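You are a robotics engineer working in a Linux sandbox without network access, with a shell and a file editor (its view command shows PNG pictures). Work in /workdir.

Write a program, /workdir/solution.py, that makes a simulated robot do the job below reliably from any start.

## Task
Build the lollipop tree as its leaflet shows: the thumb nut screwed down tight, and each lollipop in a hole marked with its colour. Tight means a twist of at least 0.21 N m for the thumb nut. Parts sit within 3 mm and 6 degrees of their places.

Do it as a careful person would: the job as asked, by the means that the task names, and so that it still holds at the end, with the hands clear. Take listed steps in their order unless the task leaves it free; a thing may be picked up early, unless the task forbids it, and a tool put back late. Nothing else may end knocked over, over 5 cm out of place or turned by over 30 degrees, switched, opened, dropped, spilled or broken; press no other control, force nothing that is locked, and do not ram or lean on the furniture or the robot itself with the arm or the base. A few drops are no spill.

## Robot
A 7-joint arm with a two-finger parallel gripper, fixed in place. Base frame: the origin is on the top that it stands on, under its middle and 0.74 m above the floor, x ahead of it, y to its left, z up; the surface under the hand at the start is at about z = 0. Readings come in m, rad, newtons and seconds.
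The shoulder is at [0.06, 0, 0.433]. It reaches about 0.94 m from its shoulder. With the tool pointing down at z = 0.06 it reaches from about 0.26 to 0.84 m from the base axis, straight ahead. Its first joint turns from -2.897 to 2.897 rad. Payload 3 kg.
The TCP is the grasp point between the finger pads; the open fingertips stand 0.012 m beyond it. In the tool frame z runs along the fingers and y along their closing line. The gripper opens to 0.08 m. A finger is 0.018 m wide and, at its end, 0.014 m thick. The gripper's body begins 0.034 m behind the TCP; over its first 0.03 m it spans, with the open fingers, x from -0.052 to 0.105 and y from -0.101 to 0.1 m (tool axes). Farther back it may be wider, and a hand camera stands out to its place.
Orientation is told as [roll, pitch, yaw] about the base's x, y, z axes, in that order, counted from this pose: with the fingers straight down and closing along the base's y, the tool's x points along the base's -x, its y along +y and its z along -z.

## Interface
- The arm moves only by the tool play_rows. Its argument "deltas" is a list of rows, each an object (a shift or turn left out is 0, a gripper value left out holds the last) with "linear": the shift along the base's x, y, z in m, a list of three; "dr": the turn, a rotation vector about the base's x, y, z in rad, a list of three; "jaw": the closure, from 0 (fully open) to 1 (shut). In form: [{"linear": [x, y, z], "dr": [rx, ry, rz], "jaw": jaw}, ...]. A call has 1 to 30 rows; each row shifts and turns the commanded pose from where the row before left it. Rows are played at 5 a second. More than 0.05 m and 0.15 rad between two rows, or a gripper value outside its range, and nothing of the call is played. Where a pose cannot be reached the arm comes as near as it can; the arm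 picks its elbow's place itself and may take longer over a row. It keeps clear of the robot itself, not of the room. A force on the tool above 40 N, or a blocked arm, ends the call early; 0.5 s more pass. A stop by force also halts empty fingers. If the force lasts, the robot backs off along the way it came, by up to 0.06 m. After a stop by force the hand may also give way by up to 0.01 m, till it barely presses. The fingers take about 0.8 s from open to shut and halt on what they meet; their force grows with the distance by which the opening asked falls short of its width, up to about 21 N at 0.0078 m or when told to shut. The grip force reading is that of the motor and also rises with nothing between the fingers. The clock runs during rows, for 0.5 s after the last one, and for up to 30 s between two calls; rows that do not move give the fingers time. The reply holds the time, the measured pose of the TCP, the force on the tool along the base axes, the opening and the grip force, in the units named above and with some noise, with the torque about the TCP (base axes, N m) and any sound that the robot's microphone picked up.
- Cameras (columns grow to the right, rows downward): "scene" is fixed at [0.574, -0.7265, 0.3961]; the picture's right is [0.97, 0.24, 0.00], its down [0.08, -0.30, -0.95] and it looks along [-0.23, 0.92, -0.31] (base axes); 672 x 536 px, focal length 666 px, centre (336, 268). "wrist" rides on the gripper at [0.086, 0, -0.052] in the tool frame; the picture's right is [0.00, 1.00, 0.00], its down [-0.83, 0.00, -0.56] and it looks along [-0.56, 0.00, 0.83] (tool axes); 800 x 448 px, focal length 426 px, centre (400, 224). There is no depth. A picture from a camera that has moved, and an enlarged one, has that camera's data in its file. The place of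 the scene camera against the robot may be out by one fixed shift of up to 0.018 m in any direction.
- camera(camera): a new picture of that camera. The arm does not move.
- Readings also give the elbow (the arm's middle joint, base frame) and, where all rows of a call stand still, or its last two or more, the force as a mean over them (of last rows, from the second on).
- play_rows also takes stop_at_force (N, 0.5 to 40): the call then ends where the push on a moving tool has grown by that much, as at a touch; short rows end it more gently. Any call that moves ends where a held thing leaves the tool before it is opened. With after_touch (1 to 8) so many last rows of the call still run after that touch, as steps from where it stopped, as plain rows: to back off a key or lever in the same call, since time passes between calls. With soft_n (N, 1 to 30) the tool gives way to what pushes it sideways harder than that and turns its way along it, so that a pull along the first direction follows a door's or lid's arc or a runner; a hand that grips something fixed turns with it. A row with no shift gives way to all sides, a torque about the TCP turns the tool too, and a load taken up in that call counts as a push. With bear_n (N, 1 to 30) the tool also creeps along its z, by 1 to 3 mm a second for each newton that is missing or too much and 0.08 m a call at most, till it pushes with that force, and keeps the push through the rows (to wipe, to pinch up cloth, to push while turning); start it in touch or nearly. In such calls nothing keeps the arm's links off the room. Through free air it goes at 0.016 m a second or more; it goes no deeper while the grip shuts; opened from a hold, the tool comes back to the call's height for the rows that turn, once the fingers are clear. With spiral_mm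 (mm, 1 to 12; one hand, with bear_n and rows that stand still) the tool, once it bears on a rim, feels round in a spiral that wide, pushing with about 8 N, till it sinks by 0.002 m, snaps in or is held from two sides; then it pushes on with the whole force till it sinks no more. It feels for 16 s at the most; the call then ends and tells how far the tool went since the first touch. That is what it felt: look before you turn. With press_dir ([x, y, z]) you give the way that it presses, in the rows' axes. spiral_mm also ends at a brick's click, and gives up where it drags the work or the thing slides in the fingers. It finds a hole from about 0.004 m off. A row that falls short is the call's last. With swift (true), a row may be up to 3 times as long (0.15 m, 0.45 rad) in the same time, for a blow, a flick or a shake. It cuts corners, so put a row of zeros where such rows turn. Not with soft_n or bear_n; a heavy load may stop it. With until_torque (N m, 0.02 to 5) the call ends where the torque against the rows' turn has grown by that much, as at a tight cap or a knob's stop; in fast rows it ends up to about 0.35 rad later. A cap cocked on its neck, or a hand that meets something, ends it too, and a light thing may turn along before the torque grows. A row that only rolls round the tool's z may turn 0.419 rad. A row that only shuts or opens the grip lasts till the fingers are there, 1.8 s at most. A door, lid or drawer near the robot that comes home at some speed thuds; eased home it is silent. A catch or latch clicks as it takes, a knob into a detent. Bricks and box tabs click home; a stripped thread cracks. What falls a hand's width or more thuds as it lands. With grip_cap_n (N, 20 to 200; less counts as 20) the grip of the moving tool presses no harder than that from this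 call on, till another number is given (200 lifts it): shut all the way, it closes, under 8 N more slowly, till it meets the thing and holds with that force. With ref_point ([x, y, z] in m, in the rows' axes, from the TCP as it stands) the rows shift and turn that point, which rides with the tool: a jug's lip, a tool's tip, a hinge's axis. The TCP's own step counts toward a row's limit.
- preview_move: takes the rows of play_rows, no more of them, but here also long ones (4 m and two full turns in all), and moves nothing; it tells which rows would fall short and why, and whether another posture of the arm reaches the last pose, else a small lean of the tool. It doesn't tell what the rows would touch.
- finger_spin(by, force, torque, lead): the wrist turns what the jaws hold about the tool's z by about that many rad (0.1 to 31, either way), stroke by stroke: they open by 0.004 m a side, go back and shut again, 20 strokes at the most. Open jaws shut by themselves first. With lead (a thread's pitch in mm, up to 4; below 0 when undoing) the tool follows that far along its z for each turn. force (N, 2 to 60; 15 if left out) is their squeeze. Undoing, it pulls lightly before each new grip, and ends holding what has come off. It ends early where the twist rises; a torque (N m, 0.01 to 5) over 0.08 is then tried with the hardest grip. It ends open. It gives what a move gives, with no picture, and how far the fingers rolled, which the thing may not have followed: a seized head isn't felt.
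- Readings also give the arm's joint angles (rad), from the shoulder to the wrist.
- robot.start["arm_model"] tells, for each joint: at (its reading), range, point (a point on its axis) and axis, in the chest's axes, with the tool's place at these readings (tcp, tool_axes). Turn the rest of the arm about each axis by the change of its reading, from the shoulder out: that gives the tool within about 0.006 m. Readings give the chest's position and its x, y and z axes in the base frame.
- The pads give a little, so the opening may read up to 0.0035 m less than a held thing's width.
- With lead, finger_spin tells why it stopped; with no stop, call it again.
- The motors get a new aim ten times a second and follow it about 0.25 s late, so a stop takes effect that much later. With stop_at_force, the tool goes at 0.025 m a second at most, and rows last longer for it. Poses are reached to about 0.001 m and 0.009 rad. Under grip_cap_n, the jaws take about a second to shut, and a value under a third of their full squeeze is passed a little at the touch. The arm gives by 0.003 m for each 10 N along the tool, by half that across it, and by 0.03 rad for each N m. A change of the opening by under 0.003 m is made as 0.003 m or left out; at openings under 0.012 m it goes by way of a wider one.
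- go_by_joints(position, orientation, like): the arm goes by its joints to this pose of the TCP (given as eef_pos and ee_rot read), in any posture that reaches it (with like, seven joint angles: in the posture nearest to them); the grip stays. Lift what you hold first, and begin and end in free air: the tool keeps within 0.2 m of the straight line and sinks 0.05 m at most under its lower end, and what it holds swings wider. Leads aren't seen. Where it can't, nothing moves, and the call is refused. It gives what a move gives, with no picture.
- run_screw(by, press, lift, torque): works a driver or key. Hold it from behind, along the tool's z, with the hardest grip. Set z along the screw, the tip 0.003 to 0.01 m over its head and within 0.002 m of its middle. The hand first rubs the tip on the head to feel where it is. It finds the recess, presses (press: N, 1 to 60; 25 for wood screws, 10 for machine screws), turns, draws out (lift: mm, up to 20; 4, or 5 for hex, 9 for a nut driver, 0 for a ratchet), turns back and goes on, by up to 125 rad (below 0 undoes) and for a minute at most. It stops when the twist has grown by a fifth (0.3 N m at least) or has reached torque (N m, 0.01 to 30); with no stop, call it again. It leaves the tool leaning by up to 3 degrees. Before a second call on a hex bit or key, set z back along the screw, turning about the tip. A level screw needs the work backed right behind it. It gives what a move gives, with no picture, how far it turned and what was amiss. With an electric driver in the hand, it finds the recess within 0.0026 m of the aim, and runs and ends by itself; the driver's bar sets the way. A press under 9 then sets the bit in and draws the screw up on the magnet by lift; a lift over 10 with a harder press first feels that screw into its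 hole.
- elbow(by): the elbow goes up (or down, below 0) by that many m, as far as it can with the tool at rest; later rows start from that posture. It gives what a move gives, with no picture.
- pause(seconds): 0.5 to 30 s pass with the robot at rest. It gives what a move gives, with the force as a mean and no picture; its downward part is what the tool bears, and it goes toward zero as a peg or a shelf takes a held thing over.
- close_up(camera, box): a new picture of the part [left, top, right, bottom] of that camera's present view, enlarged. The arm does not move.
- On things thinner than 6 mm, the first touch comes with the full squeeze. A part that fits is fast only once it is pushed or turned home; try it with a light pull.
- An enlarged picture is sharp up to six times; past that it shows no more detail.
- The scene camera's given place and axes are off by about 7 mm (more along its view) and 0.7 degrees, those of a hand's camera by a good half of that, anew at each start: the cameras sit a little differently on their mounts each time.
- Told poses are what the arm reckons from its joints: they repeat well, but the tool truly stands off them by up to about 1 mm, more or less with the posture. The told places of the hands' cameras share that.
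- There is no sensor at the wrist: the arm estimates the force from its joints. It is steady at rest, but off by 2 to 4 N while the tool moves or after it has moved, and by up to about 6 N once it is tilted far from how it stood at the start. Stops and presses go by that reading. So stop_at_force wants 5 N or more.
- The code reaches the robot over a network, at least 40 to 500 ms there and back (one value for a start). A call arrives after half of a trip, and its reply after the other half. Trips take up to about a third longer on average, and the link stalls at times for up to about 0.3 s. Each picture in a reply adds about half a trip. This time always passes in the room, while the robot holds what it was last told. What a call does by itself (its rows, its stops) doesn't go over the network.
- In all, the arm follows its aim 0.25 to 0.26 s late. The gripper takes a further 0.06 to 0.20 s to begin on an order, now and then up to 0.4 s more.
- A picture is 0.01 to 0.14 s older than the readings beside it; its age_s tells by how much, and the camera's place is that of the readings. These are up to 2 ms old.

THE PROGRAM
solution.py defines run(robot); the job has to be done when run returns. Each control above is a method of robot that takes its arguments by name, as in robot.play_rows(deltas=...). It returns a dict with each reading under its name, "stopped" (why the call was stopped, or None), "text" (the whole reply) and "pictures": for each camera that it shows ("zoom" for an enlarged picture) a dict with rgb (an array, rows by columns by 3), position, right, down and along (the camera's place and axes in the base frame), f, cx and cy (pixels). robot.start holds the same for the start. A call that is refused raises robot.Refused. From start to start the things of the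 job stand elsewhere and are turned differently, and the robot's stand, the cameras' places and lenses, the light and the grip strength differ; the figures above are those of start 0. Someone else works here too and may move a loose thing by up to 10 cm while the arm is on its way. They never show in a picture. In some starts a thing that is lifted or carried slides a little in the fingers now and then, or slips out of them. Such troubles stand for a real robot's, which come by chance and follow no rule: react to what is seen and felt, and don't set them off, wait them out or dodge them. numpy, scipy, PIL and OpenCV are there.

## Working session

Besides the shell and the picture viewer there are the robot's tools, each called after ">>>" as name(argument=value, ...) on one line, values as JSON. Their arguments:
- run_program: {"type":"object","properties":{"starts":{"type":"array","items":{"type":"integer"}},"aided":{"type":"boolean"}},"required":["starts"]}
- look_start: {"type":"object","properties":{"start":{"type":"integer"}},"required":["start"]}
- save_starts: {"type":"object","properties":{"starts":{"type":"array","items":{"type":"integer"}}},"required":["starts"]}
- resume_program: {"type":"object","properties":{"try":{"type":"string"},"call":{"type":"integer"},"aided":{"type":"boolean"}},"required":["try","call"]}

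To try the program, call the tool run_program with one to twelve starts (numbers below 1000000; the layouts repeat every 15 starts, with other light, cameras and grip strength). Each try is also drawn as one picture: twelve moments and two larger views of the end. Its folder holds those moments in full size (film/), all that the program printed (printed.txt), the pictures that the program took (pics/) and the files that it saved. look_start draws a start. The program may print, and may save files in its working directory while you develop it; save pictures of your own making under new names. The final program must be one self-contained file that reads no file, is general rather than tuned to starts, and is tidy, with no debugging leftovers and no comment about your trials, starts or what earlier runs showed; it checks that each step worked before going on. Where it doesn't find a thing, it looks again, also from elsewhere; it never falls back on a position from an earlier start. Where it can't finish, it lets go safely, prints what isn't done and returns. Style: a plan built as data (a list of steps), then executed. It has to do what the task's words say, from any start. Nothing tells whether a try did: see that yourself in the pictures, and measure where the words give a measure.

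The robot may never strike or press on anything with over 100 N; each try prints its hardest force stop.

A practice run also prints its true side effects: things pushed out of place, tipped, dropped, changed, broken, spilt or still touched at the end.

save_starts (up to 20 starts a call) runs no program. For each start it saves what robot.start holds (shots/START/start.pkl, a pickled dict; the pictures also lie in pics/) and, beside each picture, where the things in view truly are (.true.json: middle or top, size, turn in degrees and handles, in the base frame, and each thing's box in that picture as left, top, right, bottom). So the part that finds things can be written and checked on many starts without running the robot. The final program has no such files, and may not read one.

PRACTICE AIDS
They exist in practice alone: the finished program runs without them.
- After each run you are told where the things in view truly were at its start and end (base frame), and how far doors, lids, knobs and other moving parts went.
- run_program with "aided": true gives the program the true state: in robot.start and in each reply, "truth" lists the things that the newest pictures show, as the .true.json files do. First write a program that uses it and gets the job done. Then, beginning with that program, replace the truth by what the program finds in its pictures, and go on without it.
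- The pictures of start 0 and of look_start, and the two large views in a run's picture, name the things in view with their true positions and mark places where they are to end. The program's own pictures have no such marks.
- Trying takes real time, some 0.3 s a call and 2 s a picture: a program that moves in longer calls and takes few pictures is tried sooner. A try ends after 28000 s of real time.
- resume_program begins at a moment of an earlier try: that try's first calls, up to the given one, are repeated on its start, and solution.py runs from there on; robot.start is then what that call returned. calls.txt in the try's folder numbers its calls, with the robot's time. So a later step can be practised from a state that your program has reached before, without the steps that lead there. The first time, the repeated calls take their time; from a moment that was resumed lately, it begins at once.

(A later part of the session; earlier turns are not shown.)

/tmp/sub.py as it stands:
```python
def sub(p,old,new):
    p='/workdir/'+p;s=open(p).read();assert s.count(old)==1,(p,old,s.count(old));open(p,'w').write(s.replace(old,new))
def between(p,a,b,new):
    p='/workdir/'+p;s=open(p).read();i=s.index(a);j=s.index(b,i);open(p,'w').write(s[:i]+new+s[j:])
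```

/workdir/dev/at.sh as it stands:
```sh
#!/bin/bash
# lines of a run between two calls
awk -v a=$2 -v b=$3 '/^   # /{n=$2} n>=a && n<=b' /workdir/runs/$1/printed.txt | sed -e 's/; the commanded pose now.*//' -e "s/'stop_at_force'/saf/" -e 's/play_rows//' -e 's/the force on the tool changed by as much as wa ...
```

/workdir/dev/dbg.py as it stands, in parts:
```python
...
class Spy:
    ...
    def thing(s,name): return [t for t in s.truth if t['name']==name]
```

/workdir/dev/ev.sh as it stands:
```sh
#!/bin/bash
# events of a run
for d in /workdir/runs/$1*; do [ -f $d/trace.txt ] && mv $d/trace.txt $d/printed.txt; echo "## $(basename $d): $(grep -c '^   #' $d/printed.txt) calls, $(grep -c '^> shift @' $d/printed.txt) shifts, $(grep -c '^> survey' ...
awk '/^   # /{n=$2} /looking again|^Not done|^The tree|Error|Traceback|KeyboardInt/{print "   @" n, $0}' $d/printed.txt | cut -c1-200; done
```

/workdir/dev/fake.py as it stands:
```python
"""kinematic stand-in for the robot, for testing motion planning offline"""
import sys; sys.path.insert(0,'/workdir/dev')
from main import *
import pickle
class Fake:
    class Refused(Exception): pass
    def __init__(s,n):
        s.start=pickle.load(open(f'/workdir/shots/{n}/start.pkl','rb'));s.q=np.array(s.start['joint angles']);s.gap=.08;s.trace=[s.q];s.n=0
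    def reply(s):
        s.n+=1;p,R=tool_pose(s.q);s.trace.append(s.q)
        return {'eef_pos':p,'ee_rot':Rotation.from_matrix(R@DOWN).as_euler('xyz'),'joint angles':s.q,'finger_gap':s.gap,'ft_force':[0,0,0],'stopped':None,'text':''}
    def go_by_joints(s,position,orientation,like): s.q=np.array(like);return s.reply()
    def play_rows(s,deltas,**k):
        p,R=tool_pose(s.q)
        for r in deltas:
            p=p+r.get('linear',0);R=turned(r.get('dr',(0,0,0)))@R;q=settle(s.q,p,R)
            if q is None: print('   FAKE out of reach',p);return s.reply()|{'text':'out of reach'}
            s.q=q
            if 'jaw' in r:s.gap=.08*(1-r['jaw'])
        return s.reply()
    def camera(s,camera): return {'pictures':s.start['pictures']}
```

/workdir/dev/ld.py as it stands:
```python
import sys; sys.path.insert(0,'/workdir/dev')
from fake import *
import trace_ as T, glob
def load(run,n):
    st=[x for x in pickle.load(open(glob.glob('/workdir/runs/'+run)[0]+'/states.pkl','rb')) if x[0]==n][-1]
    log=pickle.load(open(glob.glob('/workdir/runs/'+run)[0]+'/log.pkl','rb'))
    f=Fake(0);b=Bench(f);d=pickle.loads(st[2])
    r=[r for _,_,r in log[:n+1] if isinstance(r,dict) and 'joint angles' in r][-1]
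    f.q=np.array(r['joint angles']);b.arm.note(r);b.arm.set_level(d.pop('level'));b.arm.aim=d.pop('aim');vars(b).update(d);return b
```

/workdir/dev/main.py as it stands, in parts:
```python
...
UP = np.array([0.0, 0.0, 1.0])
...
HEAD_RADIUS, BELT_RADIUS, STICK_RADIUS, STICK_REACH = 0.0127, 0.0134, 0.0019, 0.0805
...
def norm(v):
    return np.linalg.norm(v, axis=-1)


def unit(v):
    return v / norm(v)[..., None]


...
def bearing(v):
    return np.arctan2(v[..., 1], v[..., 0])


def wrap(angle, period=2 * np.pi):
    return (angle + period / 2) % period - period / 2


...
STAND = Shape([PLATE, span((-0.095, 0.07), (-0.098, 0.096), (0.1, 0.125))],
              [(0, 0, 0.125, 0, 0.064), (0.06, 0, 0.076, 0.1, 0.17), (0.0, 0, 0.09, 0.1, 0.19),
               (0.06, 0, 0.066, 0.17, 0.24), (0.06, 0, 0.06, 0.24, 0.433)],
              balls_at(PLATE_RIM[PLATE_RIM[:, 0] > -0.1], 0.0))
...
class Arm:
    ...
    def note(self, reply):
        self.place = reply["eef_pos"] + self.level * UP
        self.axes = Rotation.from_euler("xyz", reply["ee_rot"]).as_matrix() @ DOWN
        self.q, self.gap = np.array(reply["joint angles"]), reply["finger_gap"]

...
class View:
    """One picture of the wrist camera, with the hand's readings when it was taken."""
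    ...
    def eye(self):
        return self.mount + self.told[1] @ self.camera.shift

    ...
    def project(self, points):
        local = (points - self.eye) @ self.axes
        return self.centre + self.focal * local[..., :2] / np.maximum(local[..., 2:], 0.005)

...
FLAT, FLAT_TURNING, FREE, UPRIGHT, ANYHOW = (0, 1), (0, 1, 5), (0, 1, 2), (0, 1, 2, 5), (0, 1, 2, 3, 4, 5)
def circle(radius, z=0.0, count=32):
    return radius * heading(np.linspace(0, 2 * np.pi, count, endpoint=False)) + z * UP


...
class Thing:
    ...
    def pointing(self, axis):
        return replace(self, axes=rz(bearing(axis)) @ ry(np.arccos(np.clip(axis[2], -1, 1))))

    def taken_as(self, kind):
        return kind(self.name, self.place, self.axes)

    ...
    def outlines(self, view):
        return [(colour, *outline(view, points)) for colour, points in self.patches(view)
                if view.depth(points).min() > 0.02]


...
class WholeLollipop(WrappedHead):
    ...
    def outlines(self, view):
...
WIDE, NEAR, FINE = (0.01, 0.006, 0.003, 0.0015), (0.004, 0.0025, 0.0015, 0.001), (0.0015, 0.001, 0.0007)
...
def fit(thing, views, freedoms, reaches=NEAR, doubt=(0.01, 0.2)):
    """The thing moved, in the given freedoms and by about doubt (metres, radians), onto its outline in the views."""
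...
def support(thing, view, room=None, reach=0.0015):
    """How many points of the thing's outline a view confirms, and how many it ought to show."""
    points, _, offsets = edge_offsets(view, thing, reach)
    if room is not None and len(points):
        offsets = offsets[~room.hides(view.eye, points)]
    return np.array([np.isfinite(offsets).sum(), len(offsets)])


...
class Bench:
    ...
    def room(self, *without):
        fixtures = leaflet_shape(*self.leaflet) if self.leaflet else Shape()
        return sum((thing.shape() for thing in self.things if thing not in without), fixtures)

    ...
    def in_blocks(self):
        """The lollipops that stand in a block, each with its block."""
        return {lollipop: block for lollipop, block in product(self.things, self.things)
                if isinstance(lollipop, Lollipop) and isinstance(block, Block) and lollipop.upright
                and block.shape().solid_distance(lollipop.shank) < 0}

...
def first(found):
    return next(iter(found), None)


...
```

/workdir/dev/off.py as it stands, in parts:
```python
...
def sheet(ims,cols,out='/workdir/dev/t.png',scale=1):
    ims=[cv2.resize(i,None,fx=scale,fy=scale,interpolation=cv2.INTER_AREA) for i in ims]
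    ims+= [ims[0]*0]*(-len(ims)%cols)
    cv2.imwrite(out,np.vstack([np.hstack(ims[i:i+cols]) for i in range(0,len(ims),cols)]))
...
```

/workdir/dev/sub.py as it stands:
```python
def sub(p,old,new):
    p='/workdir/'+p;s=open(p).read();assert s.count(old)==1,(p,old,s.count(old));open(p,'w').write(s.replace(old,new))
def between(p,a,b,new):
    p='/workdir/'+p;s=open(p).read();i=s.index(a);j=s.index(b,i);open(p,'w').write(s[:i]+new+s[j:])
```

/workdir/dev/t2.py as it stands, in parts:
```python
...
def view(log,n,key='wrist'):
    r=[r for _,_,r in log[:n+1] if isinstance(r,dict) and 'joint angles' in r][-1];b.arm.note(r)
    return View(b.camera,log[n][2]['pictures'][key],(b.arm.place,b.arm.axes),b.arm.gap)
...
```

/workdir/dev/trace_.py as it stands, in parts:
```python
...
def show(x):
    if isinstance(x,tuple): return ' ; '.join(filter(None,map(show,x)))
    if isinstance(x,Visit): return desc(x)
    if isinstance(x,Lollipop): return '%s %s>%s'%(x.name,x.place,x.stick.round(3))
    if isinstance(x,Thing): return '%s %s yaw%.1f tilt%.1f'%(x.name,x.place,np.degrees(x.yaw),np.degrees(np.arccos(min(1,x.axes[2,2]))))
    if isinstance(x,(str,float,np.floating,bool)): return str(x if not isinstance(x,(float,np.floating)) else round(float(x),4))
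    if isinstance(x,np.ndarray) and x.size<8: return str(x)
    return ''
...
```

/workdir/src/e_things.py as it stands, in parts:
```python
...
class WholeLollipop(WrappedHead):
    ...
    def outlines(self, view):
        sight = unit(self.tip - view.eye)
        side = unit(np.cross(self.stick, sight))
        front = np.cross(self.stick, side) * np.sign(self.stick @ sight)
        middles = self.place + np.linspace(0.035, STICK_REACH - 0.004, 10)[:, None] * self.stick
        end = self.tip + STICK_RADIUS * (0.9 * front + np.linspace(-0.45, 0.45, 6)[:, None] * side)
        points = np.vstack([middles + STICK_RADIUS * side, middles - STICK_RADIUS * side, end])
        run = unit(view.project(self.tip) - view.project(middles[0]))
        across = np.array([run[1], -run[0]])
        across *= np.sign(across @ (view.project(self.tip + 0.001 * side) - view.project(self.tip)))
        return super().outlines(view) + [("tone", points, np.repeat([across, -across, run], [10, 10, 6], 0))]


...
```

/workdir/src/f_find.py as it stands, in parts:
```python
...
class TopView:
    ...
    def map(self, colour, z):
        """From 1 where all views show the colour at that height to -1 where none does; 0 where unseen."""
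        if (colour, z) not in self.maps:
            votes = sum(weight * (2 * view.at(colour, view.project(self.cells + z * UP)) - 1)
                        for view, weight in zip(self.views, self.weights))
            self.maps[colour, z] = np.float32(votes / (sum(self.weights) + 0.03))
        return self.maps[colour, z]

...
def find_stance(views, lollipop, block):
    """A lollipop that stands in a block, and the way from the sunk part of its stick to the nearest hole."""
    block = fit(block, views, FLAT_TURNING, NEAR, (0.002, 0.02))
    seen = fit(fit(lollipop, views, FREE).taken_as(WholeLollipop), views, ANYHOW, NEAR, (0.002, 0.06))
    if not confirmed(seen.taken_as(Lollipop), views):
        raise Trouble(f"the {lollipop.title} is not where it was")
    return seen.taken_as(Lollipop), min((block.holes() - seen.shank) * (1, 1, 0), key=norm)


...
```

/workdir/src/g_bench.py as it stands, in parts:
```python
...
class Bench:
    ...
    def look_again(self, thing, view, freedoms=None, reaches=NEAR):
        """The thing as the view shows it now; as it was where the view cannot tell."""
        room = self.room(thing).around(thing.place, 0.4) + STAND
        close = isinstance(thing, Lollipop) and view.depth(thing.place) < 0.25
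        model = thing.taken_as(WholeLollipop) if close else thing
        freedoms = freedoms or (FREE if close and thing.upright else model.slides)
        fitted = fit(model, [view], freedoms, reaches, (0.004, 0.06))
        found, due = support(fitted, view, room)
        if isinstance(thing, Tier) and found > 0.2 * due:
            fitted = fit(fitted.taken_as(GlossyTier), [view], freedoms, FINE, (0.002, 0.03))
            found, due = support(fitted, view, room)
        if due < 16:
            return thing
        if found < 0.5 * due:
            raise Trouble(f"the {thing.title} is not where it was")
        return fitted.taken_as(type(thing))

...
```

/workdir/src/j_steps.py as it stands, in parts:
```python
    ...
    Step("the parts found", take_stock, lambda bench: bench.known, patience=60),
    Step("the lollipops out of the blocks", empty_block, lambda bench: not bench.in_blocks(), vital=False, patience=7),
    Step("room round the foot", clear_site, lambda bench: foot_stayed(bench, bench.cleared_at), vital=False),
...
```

```bash
cd /workdir; dev/at.sh 037_start44 96 112 | cut -c1-150 | grep -v go_by; dev/at.sh 037_start14 136 146 | cut -c1-150| grep -v go_by; cat dev/g5.py; grep -n "find_stance @" runs/037_start29/printed.txt | cut -c1-150
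```

```text
   # 96 camera
   # 97 close_up
   # 99 camera
   # 100 close_up
> find_stance @100 red [ 0.279  -0.2938  0.0858]>[-0.091  0.087 -0.992] wide block [ 0.3191 -0.2141  0.    ] yaw-134.4 tilt0.0
X red [ 0.2795 -0.2936  0.0857]>[ 0.02   0.017 -1.   ] [-0.4  0.2] wide block [ 0.3191 -0.2141  0.    ] yaw-134.4 tilt0.0
< find_stance red [ 0.2795 -0.2936  0.0857]>[ 0.02   0.017 -1.   ] ; [0.0004 0.0001 0.    ] 0.2s
> make_room_for @100
> shift @100 red [ 0.2795 -0.2936  0.0857] c0.2 gap42 a-59 f0 off[0 0 3] legs2/1
> take @100 red [ 0.2795 -0.2936  0.0857] c0.2 gap42 a-59 f0 off[0 0 3] legs2/1
> approach @100 red [ 0.2795 -0.2936  0.0857] c0.2 gap42 a-59 f0 off[0 0 3] legs2/1
   # 101  {'rows': 1, 'jaw': 0.47} t181 [ 0.2306 -0.4415  0.3027] F [ 0.1  1.1 -2.8] g 0.0422 
   # 104 camera
> look_again @104 red [ 0.2795 -0.2936  0.0857]>[ 0.02   0.017 -1.   ]
the lollipops out of the blocks: the red lollipop is not where it was; looking again
===== the parts found @104
> abandon @104
> survey @104
   # 106 camera
   # 109 camera
   # 112 camera
   # 136  {'rows': 3} t283 [ 0.2737 -0.2833  0.1326] F [ 1.9 -0.5 -0.1] g 0.0254 
> put_down @136
   # 141  {saf: 8, 'rows': 4} t298 [0.5285 0.4845 0.0204] F [ 0.9 -0.7  2.1] g 0.0254 
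> let_go @141 red [0.5305 0.4829 0.0169] c3.3 gap42 a29 f0 off[1 0 3] legs1/1 red [0.5305 0.4829 0.0129]>[ 0.858 -0.495 -0.137]
   # 142  {'rows': 1, 'jaw': 0.47} t300 [0.5285 0.4844 0.0204] F [ 0.9 -0.7  1.9] g 0.0424 
   # 143  {'rows': 4} t302 [0.4816 0.5147 0.0626] F [ 2.2 -2.   1.3] g 0.0424 
< put_down red [0.5305 0.4829 0.0129]>[ 0.858 -0.495 -0.137] 1.0s
   # 144 camera
> look_again @144 red [0.5305 0.4829 0.0129]>[ 0.858 -0.495 -0.137] 0.01 ; 0.006 ; 0.003 ; 0.0015
the lollipops out of the blocks: the red lollipop is not where it was; looking again
===== the parts found @144
> abandon @144
   # 145  {'rows': 7} t305 [0.4815 0.5146 0.2229] F [ 2.1 -0.8  3. ] g 0.0424 
> survey @145
import sys; sys.path.insert(0,'/workdir/dev')
from off import *
run=sys.argv[1];cam,V=load_views(run);V={v.n:v for v in V}
ns=[int(a) for a in sys.argv[2:]]
ims=[]
for n in ns:
    im=V[n].rgb[:,:,::-1].copy();cv2.putText(im,str(n),(5,30),0,1,(255,0,255),2);ims.append(im)
sheet(ims,2,scale=.8 if len(ims)>1 else 1)
61:> find_stance @36 red [ 0.2785 -0.2875  0.0854]>[ 0.014  0.064 -0.998] wide block [ 0.3209 -0.2085  0.    ] yaw-135.1 tilt0.0
122:> find_stance @69 red [ 0.277  -0.2885  0.0862]>[-0.068  0.114 -0.991] wide block [ 0.3195 -0.2093  0.    ] yaw-134.3 tilt0.0
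182:> find_stance @101 red [ 0.2761 -0.2788  0.0858]>[-0.043  0.118 -0.992] wide block [ 0.3207 -0.1994  0.    ] yaw44.7 tilt0.0
239:> find_stance @130 red [ 0.2798 -0.2922  0.0858]>[-0.054  0.126 -0.99 ] wide block [ 0.3205 -0.211   0.    ] yaw-132.5 tilt0.0
297:> find_stance @160 red [ 0.2788 -0.2901  0.0859]>[-0.058  0.127 -0.99 ] wide block [ 0.3189 -0.2089  0.    ] yaw-132.2 tilt0.0
357:> find_stance @192 red [ 0.2759 -0.2852  0.0861]>[-0.061  0.112 -0.992] wide block [ 0.3177 -0.205   0.    ] yaw-133.7 tilt0.0
416:> find_stance @223 red [ 0.2756 -0.2806  0.0861]>[-0.131  0.02  -0.991] wide block [ 0.3183 -0.2011  0.    ] yaw-134.3 tilt0.0
```

```bash
cd /workdir/dev; export OMP_NUM_THREADS=1 OPENBLAS_NUM_THREADS=1; cat > t3.py <<'E'
from ld import *
from off import sheet
def getview(b,log,n):
    r=[r for _,_,r in log[:n+1] if isinstance(r,dict) and 'joint angles' in r][-1];b.arm.note(r);p=log[n][2]['pictures']
    return View(b.camera,p.get('zoom') or p['wrist'],(b.arm.place,b.arm.axes),b.arm.gap)
def draw(v,*things):
    im=v.rgb[:,:,::-1].copy()
    for t,c in zip(things,((0,255,0),(255,255,0),(255,0,255))):
        for _,pts,_ in t.outlines(v):
            for p in v.project(pts): cv2.circle(im,tuple(int(x) for x in p),1,c,-1)
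    return im
def getlog(run): return pickle.load(open('/workdir/runs/'+run+'/log.pkl','rb'))
if __name__=='__main__':
    run='037_start44';log=getlog(run);b=load(run,104);v=getview(b,log,104);l=first(b.in_blocks());w=l.taken_as(WholeLollipop)
    f=fit(w,[v],FREE,NEAR,(.004,.06));print(T.show(l),T.show(f),support(f,v,b.room(l)+STAND))
    ims=[draw(v,w,f)]
    run='037_start29';log=getlog(run);b=load(run,160);l=first(b.in_blocks())
    ns=[n for n in range(145,161) if log[n][0]=='close_up'];vs=[getview(b,log,n) for n in ns]
    f=fit(fit(l.pointing(-UP),vs,FREE).taken_as(WholeLollipop),vs,ANYHOW,NEAR,(.002,.06));print(T.show(f))
    ims+=[draw(v,l.taken_as(WholeLollipop),f) for v in vs]
    sheet(ims,2)
E
python3 t3.py && echo ok
```

```text
red [ 0.2795 -0.2936  0.0857]>[ 0.02   0.017 -1.   ] red [ 0.2791 -0.294   0.0888]>[ 0.02   0.017 -1.   ] [33 76]Traceback (most recent call last):
  File "/workdir/dev/t3.py", line 17, in <module>
    run='037_start29';log=getlog(run);b=load(run,160);l=first(b.in_blocks())
                                        ~~~~^^^^^^^^^
  File "/workdir/dev/ld.py", line 5, in load
    st=[x for x in pickle.load(open(glob.glob('/workdir/runs/'+run)[0]+'/states.pkl','rb')) if x[0]==n][-1]
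       ~~~~~~~~~~~~~~~~~~~~~~~~~~~~~~~~~~~~~~~~~~~~~~~~~~~~~~~~~~~~~~~~~~~~~~~~~~~~~~~~~~~~~~~~~~~~~~~~^^^^
IndexError: list index out of range
```

```bash
cd /workdir/dev; export OMP_NUM_THREADS=1 OPENBLAS_NUM_THREADS=1; sed -i 's/if x\[0\]==n\]\[-1\]/if x[0]<=n][-1]/' ld.py; python3 t3.py && echo ok
```

```text
red [ 0.2795 -0.2936  0.0857]>[ 0.02   0.017 -1.   ] red [ 0.2791 -0.294   0.0888]>[ 0.02   0.017 -1.   ] [33 76]
red [ 0.279  -0.2899  0.0845]>[ 0.022  0.007 -1.   ]
ok
```

View /workdir/dev/t.png

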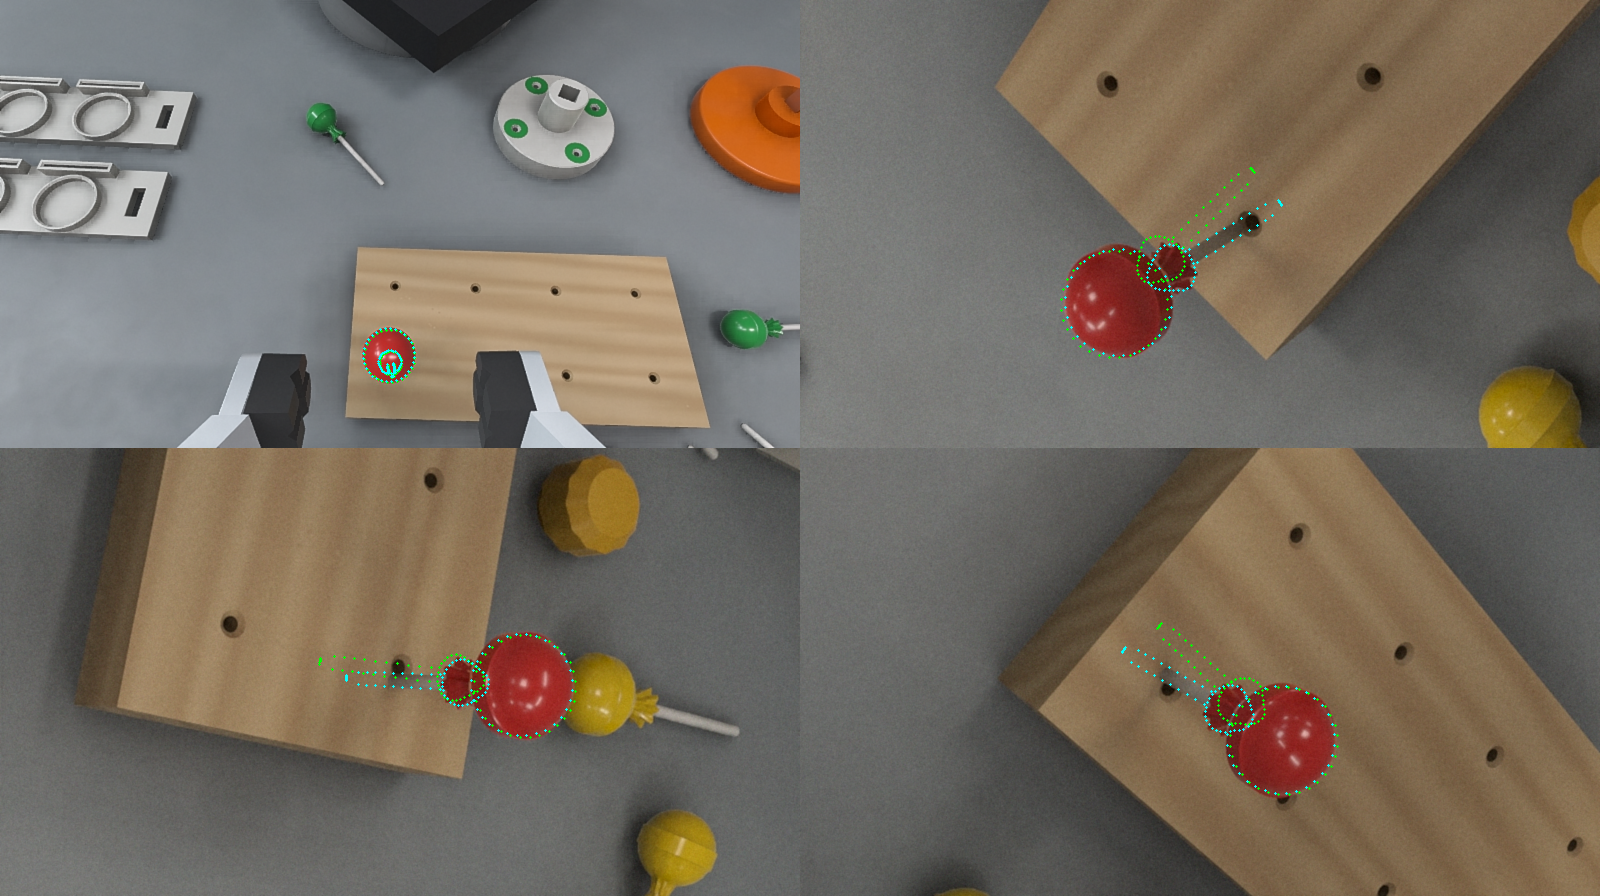

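```bash
cd /workdir/dev; python3 - <<'E'
from sub import *
sub('src/f_find.py','''    seen = fit(fit(lollipop, views, FREE).taken_as(WholeLollipop), views, ANYHOW, NEAR, (0.002, 0.06))
''','''    head = fit(lollipop, views, FREE).taken_as(WholeLollipop)
    seen = max((fit(head.pointing(stick), views, ANYHOW, NEAR, (0.002, 0.06)) for stick in (head.stick, -UP)),
               key=lambda fitted: sum(support(fitted, view, reach=0.0005)[0] for view in views))
''')
sub('src/g_bench.py','''        freedoms = freedoms or (FREE if close and thing.upright else model.slides)
''','''        sidelong = close and thing.upright and view.eye[2] < thing.place[2] + 0.06
        freedoms = freedoms or (FREE if sidelong else model.slides)
''')
sub('src/e_things.py','''        return super().outlines(view) + [("tone", points, np.repeat([across, -across, run], [10, 10, 6], 0))]
''','''        found = super().outlines(view) + [("tone", points, np.repeat([across, -across, run], [10, 10, 6], 0))]
        beside = [norm(np.cross(unit(p - view.eye), self.place - view.eye)) > 0.95 * HEAD_RADIUS for _, p, _ in found]
        return [(colour, p[shown], normals[shown]) for (colour, p, normals), shown in zip(found, beside) if shown.any()]
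''')
sub('src/j_steps.py','not bench.in_blocks(), vital=False, patience=7)','not bench.in_blocks(), vital=False)')
E
./build.sh; export OMP_NUM_THREADS=1 OPENBLAS_NUM_THREADS=1; cat > t4.py <<'E'
from t3 import *
import re
for run in sorted(glob.glob('/workdir/runs/037*')):
    run=run.split('/')[-1];log=getlog(run);txt=open('/workdir/runs/'+run+'/printed.txt').read()
    for n in map(int,re.findall(r'> find_stance @(\d+)',txt)):
        b=load(run,n-1);l,blk=first(b.in_blocks().items())
        vs=[getview(b,log,k) for k in range(n-16,n+1) if log[k][0]=='close_up'][-3:]
        s,w=find_stance(vs,l,blk);print(run,n,T.show(s),np.round(w*1e3,1)[:2],'%.0f'%np.degrees(wrap(bearing(w)-blk.yaw,np.pi)))
    for n in map(int,re.findall(r'> look_again @(\d+) red .*>\[.* -(?:1\.  |0\.99)',txt)):
        b=load(run,n);l=first(b.in_blocks());print('   look',T.show(l),T.show(b.look_again(l,getview(b,log,n))))
E
python3 t4.py
```

```text
037_start14 39 red [ 0.2779 -0.2882  0.0844]>[ 0.007  0.004 -1.   ] [3.3 1.1] -27
037_start14 69 red [ 0.2753 -0.2837  0.0843]>[-0.014 -0.004 -1.   ] [2.5 0.8] -27
037_start14 99 red [ 0.2736 -0.2845  0.0848]>[ 0.041  0.016 -0.999] [-0.6 -0.4] -13
037_start14 129 red [ 0.2737 -0.2846  0.0847]>[ 0.041  0.016 -0.999] [-0.2 -0.3] 10
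   look red [ 0.2736 -0.2845  0.0848]>[ 0.041  0.016 -0.999] red [ 0.274  -0.2843  0.0848]>[ 0.042  0.016 -0.999]
   look red [ 0.2736 -0.2843  0.0857]>[-0.079  0.074 -0.994] red [ 0.2719 -0.2942  0.0899]>[-0.079  0.074 -0.994]
037_start29 36 red [ 0.2788 -0.2876  0.0849]>[-0.001  0.007 -1.   ] [3.5 1.1] -27
037_start29 69 red [ 0.2775 -0.2885  0.0846]>[ 0.019  0.002 -1.   ] [3.1 1. ] -27
037_start29 101 red [ 0.2766 -0.2786  0.0846]>[ 0.012  0.004 -1.   ] [4.9 1.8] -24
037_start29 130 red [ 0.2801 -0.2924  0.0847]>[ 0.024  0.015 -1.   ] [3.5 1.4] -26
037_start29 160 red [ 0.2791 -0.29    0.0846]>[ 0.004  0.016 -1.   ] [4.9 0.9] -37
037_start29 192 red [ 0.2764 -0.2851  0.0846]>[ 0.024  0.006 -1.   ] [3.2 1.3] -24
037_start29 223 red [ 0.276  -0.2807  0.0847]>[ 0.026  0.006 -1.   ] [2.8 1.1] -24
037_start44 37 red [ 0.2795 -0.2872  0.0849]>[-0.004  0.007 -1.   ] [3.5 1.2] -27
037_start44 67 red [ 0.277  -0.2862  0.0851]>[ 0.     0.019 -1.   ] [3.5 1. ] -28
037_start44 100 red [ 0.2795 -0.2936  0.0857]>[ 0.012  0.018 -1.   ] [0.9 0. ] -45
037_start44 129 red [ 0.2792 -0.2937  0.0854]>[ 0.026  0.015 -1.   ] [0.1 0.2] 30
   look red [ 0.2795 -0.2936  0.0857]>[ 0.02   0.017 -1.   ] red [ 0.2787 -0.2937  0.0857]>[ 0.02   0.016 -1.   ]
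   look red [ 0.2788 -0.2937  0.0862]>[-0.008  0.046 -0.999] red [ 0.2787 -0.2951  0.0862]>[-0.008  0.046 -0.999]
037_start59 36 red [ 0.2779 -0.2881  0.0855]>[-0.     0.006 -1.   ] [3.4 1.5] -21
037_start59 66 red [ 0.2752 -0.2875  0.0852]>[-0.001  0.006 -1.   ] [3.8 1.7] -20
037_start59 96 red [ 0.2897 -0.3081  0.0853]>[-0.019 -0.006 -1.   ] [2.8 1.1] -28
037_start59 126 red [ 0.2866 -0.3064  0.0856]>[ 0.034  0.025 -0.999] [-0.4 -0.4] -1
037_start59 155 red [ 0.2871 -0.306   0.0858]>[ 0.023  0.025 -0.999] [ 0.1 -0.5] 48
   look red [ 0.2866 -0.3064  0.0856]>[ 0.033  0.025 -0.999] red [ 0.2868 -0.3057  0.0856]>[ 0.033  0.025 -0.999]
   look red [ 0.2865 -0.3061  0.0866]>[-0.018  0.05  -0.999] red [ 0.2873 -0.3067  0.0866]>[-0.018  0.05  -0.999]
037_start74 36 red [ 0.2793 -0.2875  0.0847]>[-0.003  0.001 -1.   ] [3.8 1.3] -27
037_start74 66 red [ 0.2742 -0.2823  0.0851]>[ 0.009  0.    -1.   ] [3.3 1.4] -22
037_start74 99 red [ 0.2725 -0.2787  0.0853]>[-0.011 -0.029 -1.   ] [-0.1 -0.3] 31
037_start74 127 red [ 0.2723 -0.2786  0.0856]>[-0.01  -0.031 -0.999] [-0. -0.] 2
   look red [ 0.2725 -0.2787  0.0853]>[-0.01  -0.029 -1.   ] red [ 0.2728 -0.2784  0.0853]>[-0.011 -0.029 -1.   ]
   look red [ 0.272  -0.2792  0.0854]>[-0.132 -0.002 -0.991] red [ 0.274  -0.2789  0.0854]>[-0.129 -0.028 -0.991]
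037_start89 37 red [ 0.2791 -0.2877  0.0846]>[ 0.002  0.015 -1.   ] [3.6 1.1] -28
037_start89 70 red [ 0.2765 -0.2863  0.0847]>[ 0.01   0.001 -1.   ] [3.5 1.2] -26
037_start89 100 red [ 0.2761 -0.2857  0.0844]>[ 0.008  0.007 -1.   ] [3.3 1.1] -28
037_start89 130 red [ 0.2689 -0.2751  0.0845]>[ 0.02   0.009 -1.   ] [3.1 0.8] -29
037_start89 162 red [ 0.2677 -0.2732  0.0847]>[ 0.004 -0.007 -1.   ] [3.1 0.9] -28
037_start89 194 red [ 0.268  -0.2804  0.0851]>[ 0.034  0.012 -0.999] [-0.1 -0.3] 31
   look red [ 0.268  -0.2804  0.0851]>[ 0.035  0.016 -0.999] red [ 0.2678 -0.2801  0.0851]>[ 0.035  0.015 -0.999]
```

```bash
cd /workdir; dev/ev.sh 026 | head -30; grep -n "40 N" runs/026_start56/printed.txt | cut -c1-260; grep -h "look_again nut" runs/02[146]*/printed.txt | grep "0.14" | awk '{print $6}' | tr '\n' ' '
```

```text
## 026_start49: 590 calls, 11 shifts, 4 surveys, 1 misses
   @113 room round the foot: the red lollipop is not where it was; looking again
   @189 the thumb nut screwed down: the arm was stopped on its way; looking again
   @590 The tree is built.
## 026_start55: 540 calls, 7 shifts, 4 surveys, 2 misses
   @53 room round the foot: the green lollipop is not where it was; looking again
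   @135 room round the foot: the green lollipop is not where it was; looking again
   @540 The tree is built.
## 026_start56: 554 calls, 6 shifts, 5 surveys, 6 misses
   @74 room round the foot: the red lollipop is not where it was; looking again
   @113 room round the foot: the green lollipop is not where it was; looking again
   @348 red lollipop 2 in its hole: the red lollipop is not where it was; looking again
   @554 The tree is built.
## 026_start57: 590 calls, 8 shifts, 4 surveys, 1 misses
   @126 room round the foot: the yellow lollipop is not where it was; looking again
   @206 the large tier on the post: the hand was stopped on its way out; looking again
   @590 The tree is built.
## 026_start58: 556 calls, 7 shifts, 4 surveys, 3 misses
   @50 room round the foot: the green lollipop is not where it was; looking again
   @253 green lollipop 3 in its hole: the green lollipop is not where it was; looking again
   @556 The tree is built.
## 026_start59: 1275 calls, 8 shifts, 24 surveys, 4 misses
   @254 red lollipop 1 in its hole: the hand was stopped on its way out; looking again
   @285 red lollipop 1 in its hole: the arm was stopped on its way; looking again
   @318 red lollipop 1 in its hole: the arm was stopped on its way; looking again
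   @369 red lollipop 1 in its hole: the arm was stopped on its way; looking again
   @371 the parts found: the arm was stopped on its way; looking again
   @409 green lollipop 4 in its hole: no green lollipop or no hole for it was found; looking again
   @444 green lollipop 4 in its hole: no green lollipop or no hole for it was found; looking again
   @479 green lollipop 4 in its hole: no green lollipop or no hole for it was found; looking again
384:   # 198 finger_spin {'by': 1.3, 'force': 60, 'torque': 0.3, 'lead': 1.25} t499 [ 0.2885 -0.2648  0.1615] F [0.  1.3 0.4] g 0.0435 stopped: the force on the tool passed its limit at 40 N (the readings are from after the stop); the commanded pose is now the
0.1454] 0.1449] -0.2825 -0.283 -0.1607 -0.1605 -0.2646 -0.264 -0.3251 0.1451] -0.3388 0.1441] -0.0313 -0.0609 0.1438] -0.264 -0.2229 0.1438] 0.1439] 
```

```bash
cd /workdir; dev/at.sh 026_start56 186 210 | cut -c1-330; dev/at.sh 026_start57 198 209 | cut -c1-200;  dev/at.sh 026_start49 180 190 | cut -c1-200; grep -h "^< look_again nut" runs/02[146]*/printed.txt | grep -o "0.14[0-9]* *\]" | tr '\n' ' '
```

```text
   # 186  {'rows': 1} t334 [ 0.2889 -0.2643  0.1689] F [-4.1  0.5  0.6] g 0.0306 
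   # 187 finger_spin {'by': 15.600000000000001, 'force': 15, 'torque': 0.15, 'lead': 1.25} t387 [ 0.2889 -0.2639  0.1655] F [-0.7  0.3 -0.5] g 0.0476 fingers rolled: 15.6
   # 188  {'rows': 1, 'jaw': 0.45} t389 [ 0.2889 -0.2639  0.1655] F [-0.7  0.4 -0.5] g 0.0437 
   # 189  {'rows': 30} t395 [ 0.2891 -0.2635  0.1654] F [0.1 1.  1.1] g 0.0437 
   # 190  {'rows': 1} t396 [ 0.2891 -0.2636  0.1654] F [-0.5  1.9  1. ] g 0.0437 
   # 191 finger_spin {'by': 15.600000000000001, 'force': 15, 'torque': 0.15, 'lead': 1.25} t450 [ 0.2889 -0.2642  0.1633] F [-0.9 -0.6 -0.2] g 0.0474 fingers rolled: 15.6
   # 192  {'rows': 1, 'jaw': 0.45} t452 [ 0.2889 -0.2642  0.1633] F [-0.8 -0.6 -0.1] g 0.0444 
   # 193  {'rows': 30} t459 [ 0.2889 -0.2635  0.163 ] F [0.6 1.6 0.8] g 0.0444 
   # 194  {'rows': 1} t460 [ 0.289  -0.2634  0.1629] F [-0.2  0.   0.4] g 0.0444 
   # 195 finger_spin {'by': 15.600000000000001, 'force': 15, 'torque': 0.15, 'lead': 1.25} t488 [ 0.289  -0.2646  0.1617] F [0.6 0.9 0. ] g 0.0474 fingers rolled: 6.301 |
   # 196  {'rows': 1, 'jaw': 0.45} t489 [ 0.289  -0.2646  0.1617] F [0.6 1.  0. ] g 0.0444 
   # 197  {'rows': 26} t495 [ 0.2891 -0.2646  0.1613] F [-0.5  0.6  1.1] g 0.0444 
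   # 198 finger_spin {'by': 1.3, 'force': 60, 'torque': 0.3, 'lead': 1.25} t499 [ 0.2885 -0.2648  0.1615] F [0.  1.3 0.4] g 0.0435 stopped: the force on the tool passed i
   # 199  {'rows': 1, 'jaw': 0.45} t500 [ 0.2886 -0.2648  0.1614] F [0.  1.3 0.3] g 0.0442 
   # 200  {'rows': 1} t502 [ 0.2887 -0.2649  0.1614] F [ 0.1 -0.3  0.6] g 0.0442 
   # 201 finger_spin {'by': 1.3, 'force': 60, 'torque': 0.3, 'lead': 1.25} t514 [ 0.2888 -0.265   0.1613] F [1.  0.7 0.7] g 0.0471 fingers rolled: 0.017 | strokes: 2 | st
   # 202  {'rows': 1, 'jaw': 0.45} t515 [ 0.2888 -0.265   0.1613] F [0.9 0.7 0.7] g 0.0442 
   # 203  {'rows': 4} t517 [ 0.2887 -0.2649  0.2213] F [ 0.9  0.5 -0.6] g 0.0442 
< spin_nut True 0.1s
   # 204 camera
> follow_tree @204 large tier [ 0.2901 -0.2642  0.035 ] yaw11.3 tilt0.0
> look_again @204 large tier [ 0.2901 -0.2642  0.035 ] yaw11.3 tilt0.0
< look_again large tier [ 0.2898 -0.2641  0.035 ] yaw11.4 tilt0.0 0.1s
< follow_tree large tier [ 0.2898 -0.2641  0.035 ] yaw11.4 tilt0.0 0.1s
> follow_tree @204 small tier [ 0.2898 -0.2641  0.095 ] yaw11.4 tilt0.0
> look_again @204 small tier [ 0.2898 -0.2641  0.095 ] yaw11.4 tilt0.0
< look_again small tier [ 0.2896 -0.264   0.095 ] yaw11.5 tilt0.0 0.0s
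< follow_tree small tier [ 0.2896 -0.264   0.095 ] yaw11.5 tilt0.0 0.0s
> look_again @204 nut [ 0.2896 -0.264   0.145 ] yaw0.2 tilt0.0
< look_again nut [ 0.2896 -0.264   0.1442] yaw0.2 tilt0.0 0.0s
===== green lollipop 1 in its hole @204
> pick_for_planting @204 green
< pick_for_planting green [ 0.0387 -0.5682  0.0129] c1.0 gap42 a39 f0 off[-3  0  5] legs1/1 1.8s
> take @204 green [ 0.0387 -0.5682  0.0129] c1.0 gap42 a39 f0 off[-3  0  5] legs1/1
> approach @204 green [ 0.0387 -0.5682  0.0129] c1.0 gap42 a39 f0 off[-3  0  5] legs1/1
   # 205  {'rows': 1, 'jaw': 0.47} t521 [ 0.2887 -0.265   0.2211] F [ 0.8  0.5 -0.6] g 0.0412 
   # 206 go_by_joints {} t522 [ 0.3413 -0.3652  0.399 ] F [-1.1  0.7 -0.6] g 0.0412 
   # 207 go_by_joints {} t525 [ 0.2018 -0.5142  0.2518] F [0.8 1.1 0.5] g 0.0412 
   # 208 go_by_joints {} t528 [-0.0088 -0.5535  0.0698] F [0.5 0.5 0.3] g 0.0412 
   # 209 camera
> look_again @209 green [ 0.0387 -0.5682  0.0129]>[ 0.946 -0.293 -0.136]
< look_again green [ 0.0381 -0.5679  0.0129]>[ 0.947 -0.29  -0.136] 0.0s
   # 210  {saf: 8, 'rows': 3} t531 [ 0.0367 -0.567   0.0198] F [-0.6  0.7  1.1] g 0.0412 
< approach green [ 0.0381 -0.5679  0.0129]>[ 0.947 -0.29  -0.136] 0.2s
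   # 198 camera
> look_again @198 foot [ 0.3608 -0.2225  0.    ] yaw-20.2 tilt0.0
< look_again foot [ 0.3612 -0.2233  0.    ] yaw-20.2 tilt0.0 0.0s
   # 199 close_up
> find_post @199 foot [ 0.3612 -0.2233  0.    ] yaw-20.2 tilt0.0
< find_post post [ 0.3613 -0.2229  0.    ] yaw-20.3 tilt0.0 0.0s
> better_site @199
===== the large tier on the post @199
> take @199 large tier [0.2459 0.0345 0.    ] c0.4 gap60 a116 f0 off[-43   0  21] legs1/2
> approach @199 large tier [0.2459 0.0345 0.    ] c0.4 gap60 a116 f0 off[-43   0  21] legs1/2
   # 200  {'rows': 1, 'jaw': 0.25} t394 [ 0.3972 -0.2013  0.2393] F [-2.2  0.5  0.7] g 0.0601 
   # 201 go_by_joints {} t397 [0.4219 0.1106 0.1711] F [-2.9 -0.8  0. ] g 0.0601 
   # 202 go_by_joints {} t399 [0.309  0.0302 0.0788] F [-2.9 -0.7  0. ] g 0.0601 
   # 203 camera
> look_again @203 large tier [0.2459 0.0345 0.    ] yaw-4.2 tilt0.0
< look_again large tier [0.2468 0.0348 0.    ] yaw-4.1 tilt0.0 0.0s
   # 204  {saf: 8, 'rows': 3} t404 [0.2463 0.0352 0.049 ] F [-2.8  0.1 -0.7] g 0.0601 
< approach large tier [0.2468 0.0348 0.    ] yaw-4.1 tilt0.0 0.2s
   # 205  {'rows': 1, 'jaw': 1.0} t406 [0.2469 0.0348 0.0493] F [-3.5 -0.2 -0.7] g 0.0351 
   # 206  {'rows': 8} t408 [0.3099 0.0302 0.0921] F [-2.8 -1.  -1.2] g 0.0022 stopped in row 5: the held thing left the tool; the commanded pose is now the measured one
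the large tier on the post: the hand was stopped on its way out; looking again
===== the parts found @206
   # 207  {'rows': 3} t409 [0.3093 0.0305 0.1507] F [-1.3 -1.2 -0.5] g 0.0 
> abandon @207
   # 208  {'rows': 7} t412 [0.3083 0.0298 0.3108] F [-1.7 -1.  -1.6] g 0.0 
> survey @208
   # 209 go_by_joints {} t414 [0.2285 0.1679 0.3431] F [-2.4 -0.6  0.5] g 0.0 
   # 180  {'rows': 4} t331 [ 0.4265 -0.1021  0.1719] F [-0.2 -1.2 -3.7] g 0.0602 
   # 181 camera
> follow_tree @181 small tier [ 0.3845 -0.0597  0.095 ] yaw45.1 tilt0.0
> look_again @181 small tier [ 0.3845 -0.0597  0.095 ] yaw45.1 tilt0.0
< look_again small tier [ 0.385  -0.0602  0.0949] yaw45.2 tilt0.0 0.0s
< follow_tree small tier [ 0.385  -0.0602  0.0949] yaw45.2 tilt0.0 0.0s
===== the thumb nut screwed down @181
> make_room_for @181
> shift @181 nut [ 0.39   -0.4815  0.    ] c1.1 gap52 a-165 f0 off[ 4  0 15] legs1/1
> take @181 nut [ 0.39   -0.4815  0.    ] c1.1 gap52 a-165 f0 off[ 4  0 15] legs1/1
> approach @181 nut [ 0.39   -0.4815  0.    ] c1.1 gap52 a-165 f0 off[ 4  0 15] legs1/1
   # 182  {'rows': 1, 'jaw': 0.35} t333 [ 0.4266 -0.1022  0.172 ] F [-0.1 -0.7 -3.8] g 0.0524 
   # 183 go_by_joints {} t335 [ 0.3533 -0.3435  0.2238] F [ 0.1 -2.5 -0.1] g 0.0524 
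   # 184 go_by_joints {} t337 [ 0.372  -0.4843  0.0835] F [ 0.5 -1.1 -0.6] g 0.0524 
   # 185 camera
> look_again @185 nut [ 0.39   -0.4815  0.    ] yaw0.0 tilt0.0
< look_again nut [ 0.3887 -0.482   0.    ] yaw0.0 tilt0.0 0.0s
   # 186  {saf: 8, 'rows': 3} t340 [ 0.3887 -0.4816  0.0174] F [ 0.4 -2.8 -0.5] g 0.0524 
< approach nut [ 0.3887 -0.482   0.    ] yaw0.0 tilt0.0 0.2s
   # 187  {'rows': 1, 'jaw': 1.0} t342 [ 0.3885 -0.4817  0.0174] F [ 0.4 -2.7 -0.4] g 0.0306 
   # 188  {'rows': 4} t343 [ 0.3707 -0.4848  0.085 ] F [ 0.6 -2.7 -2.1] g 0.0306 
> put_down @188
   # 189 go_by_joints {} t345 [ 0.34   -0.4904  0.1236] F [-0.9 -1.9 -0.2] g 0.0 stopped: the held thing left the tool; the commanded pose is now the measured one
the thumb nut screwed down: the arm was stopped on its way; looking again
===== the parts found @189
> abandon @189
   # 190  {'rows': 7} t347 [ 0.3406 -0.4886  0.2824] F [ 1.1 -1.5 -2.4] g 0.0 
> survey @190
0.1454] 0.1449] 0.1457] 0.1455] 0.1449] 0.1449] 0.1456] 0.1454] 0.1457] 0.1451] 0.1443] 0.1441] 0.1453] 0.1433] 0.1438] 0.1442] 0.143 ] 0.1438] 0.1439] 
```

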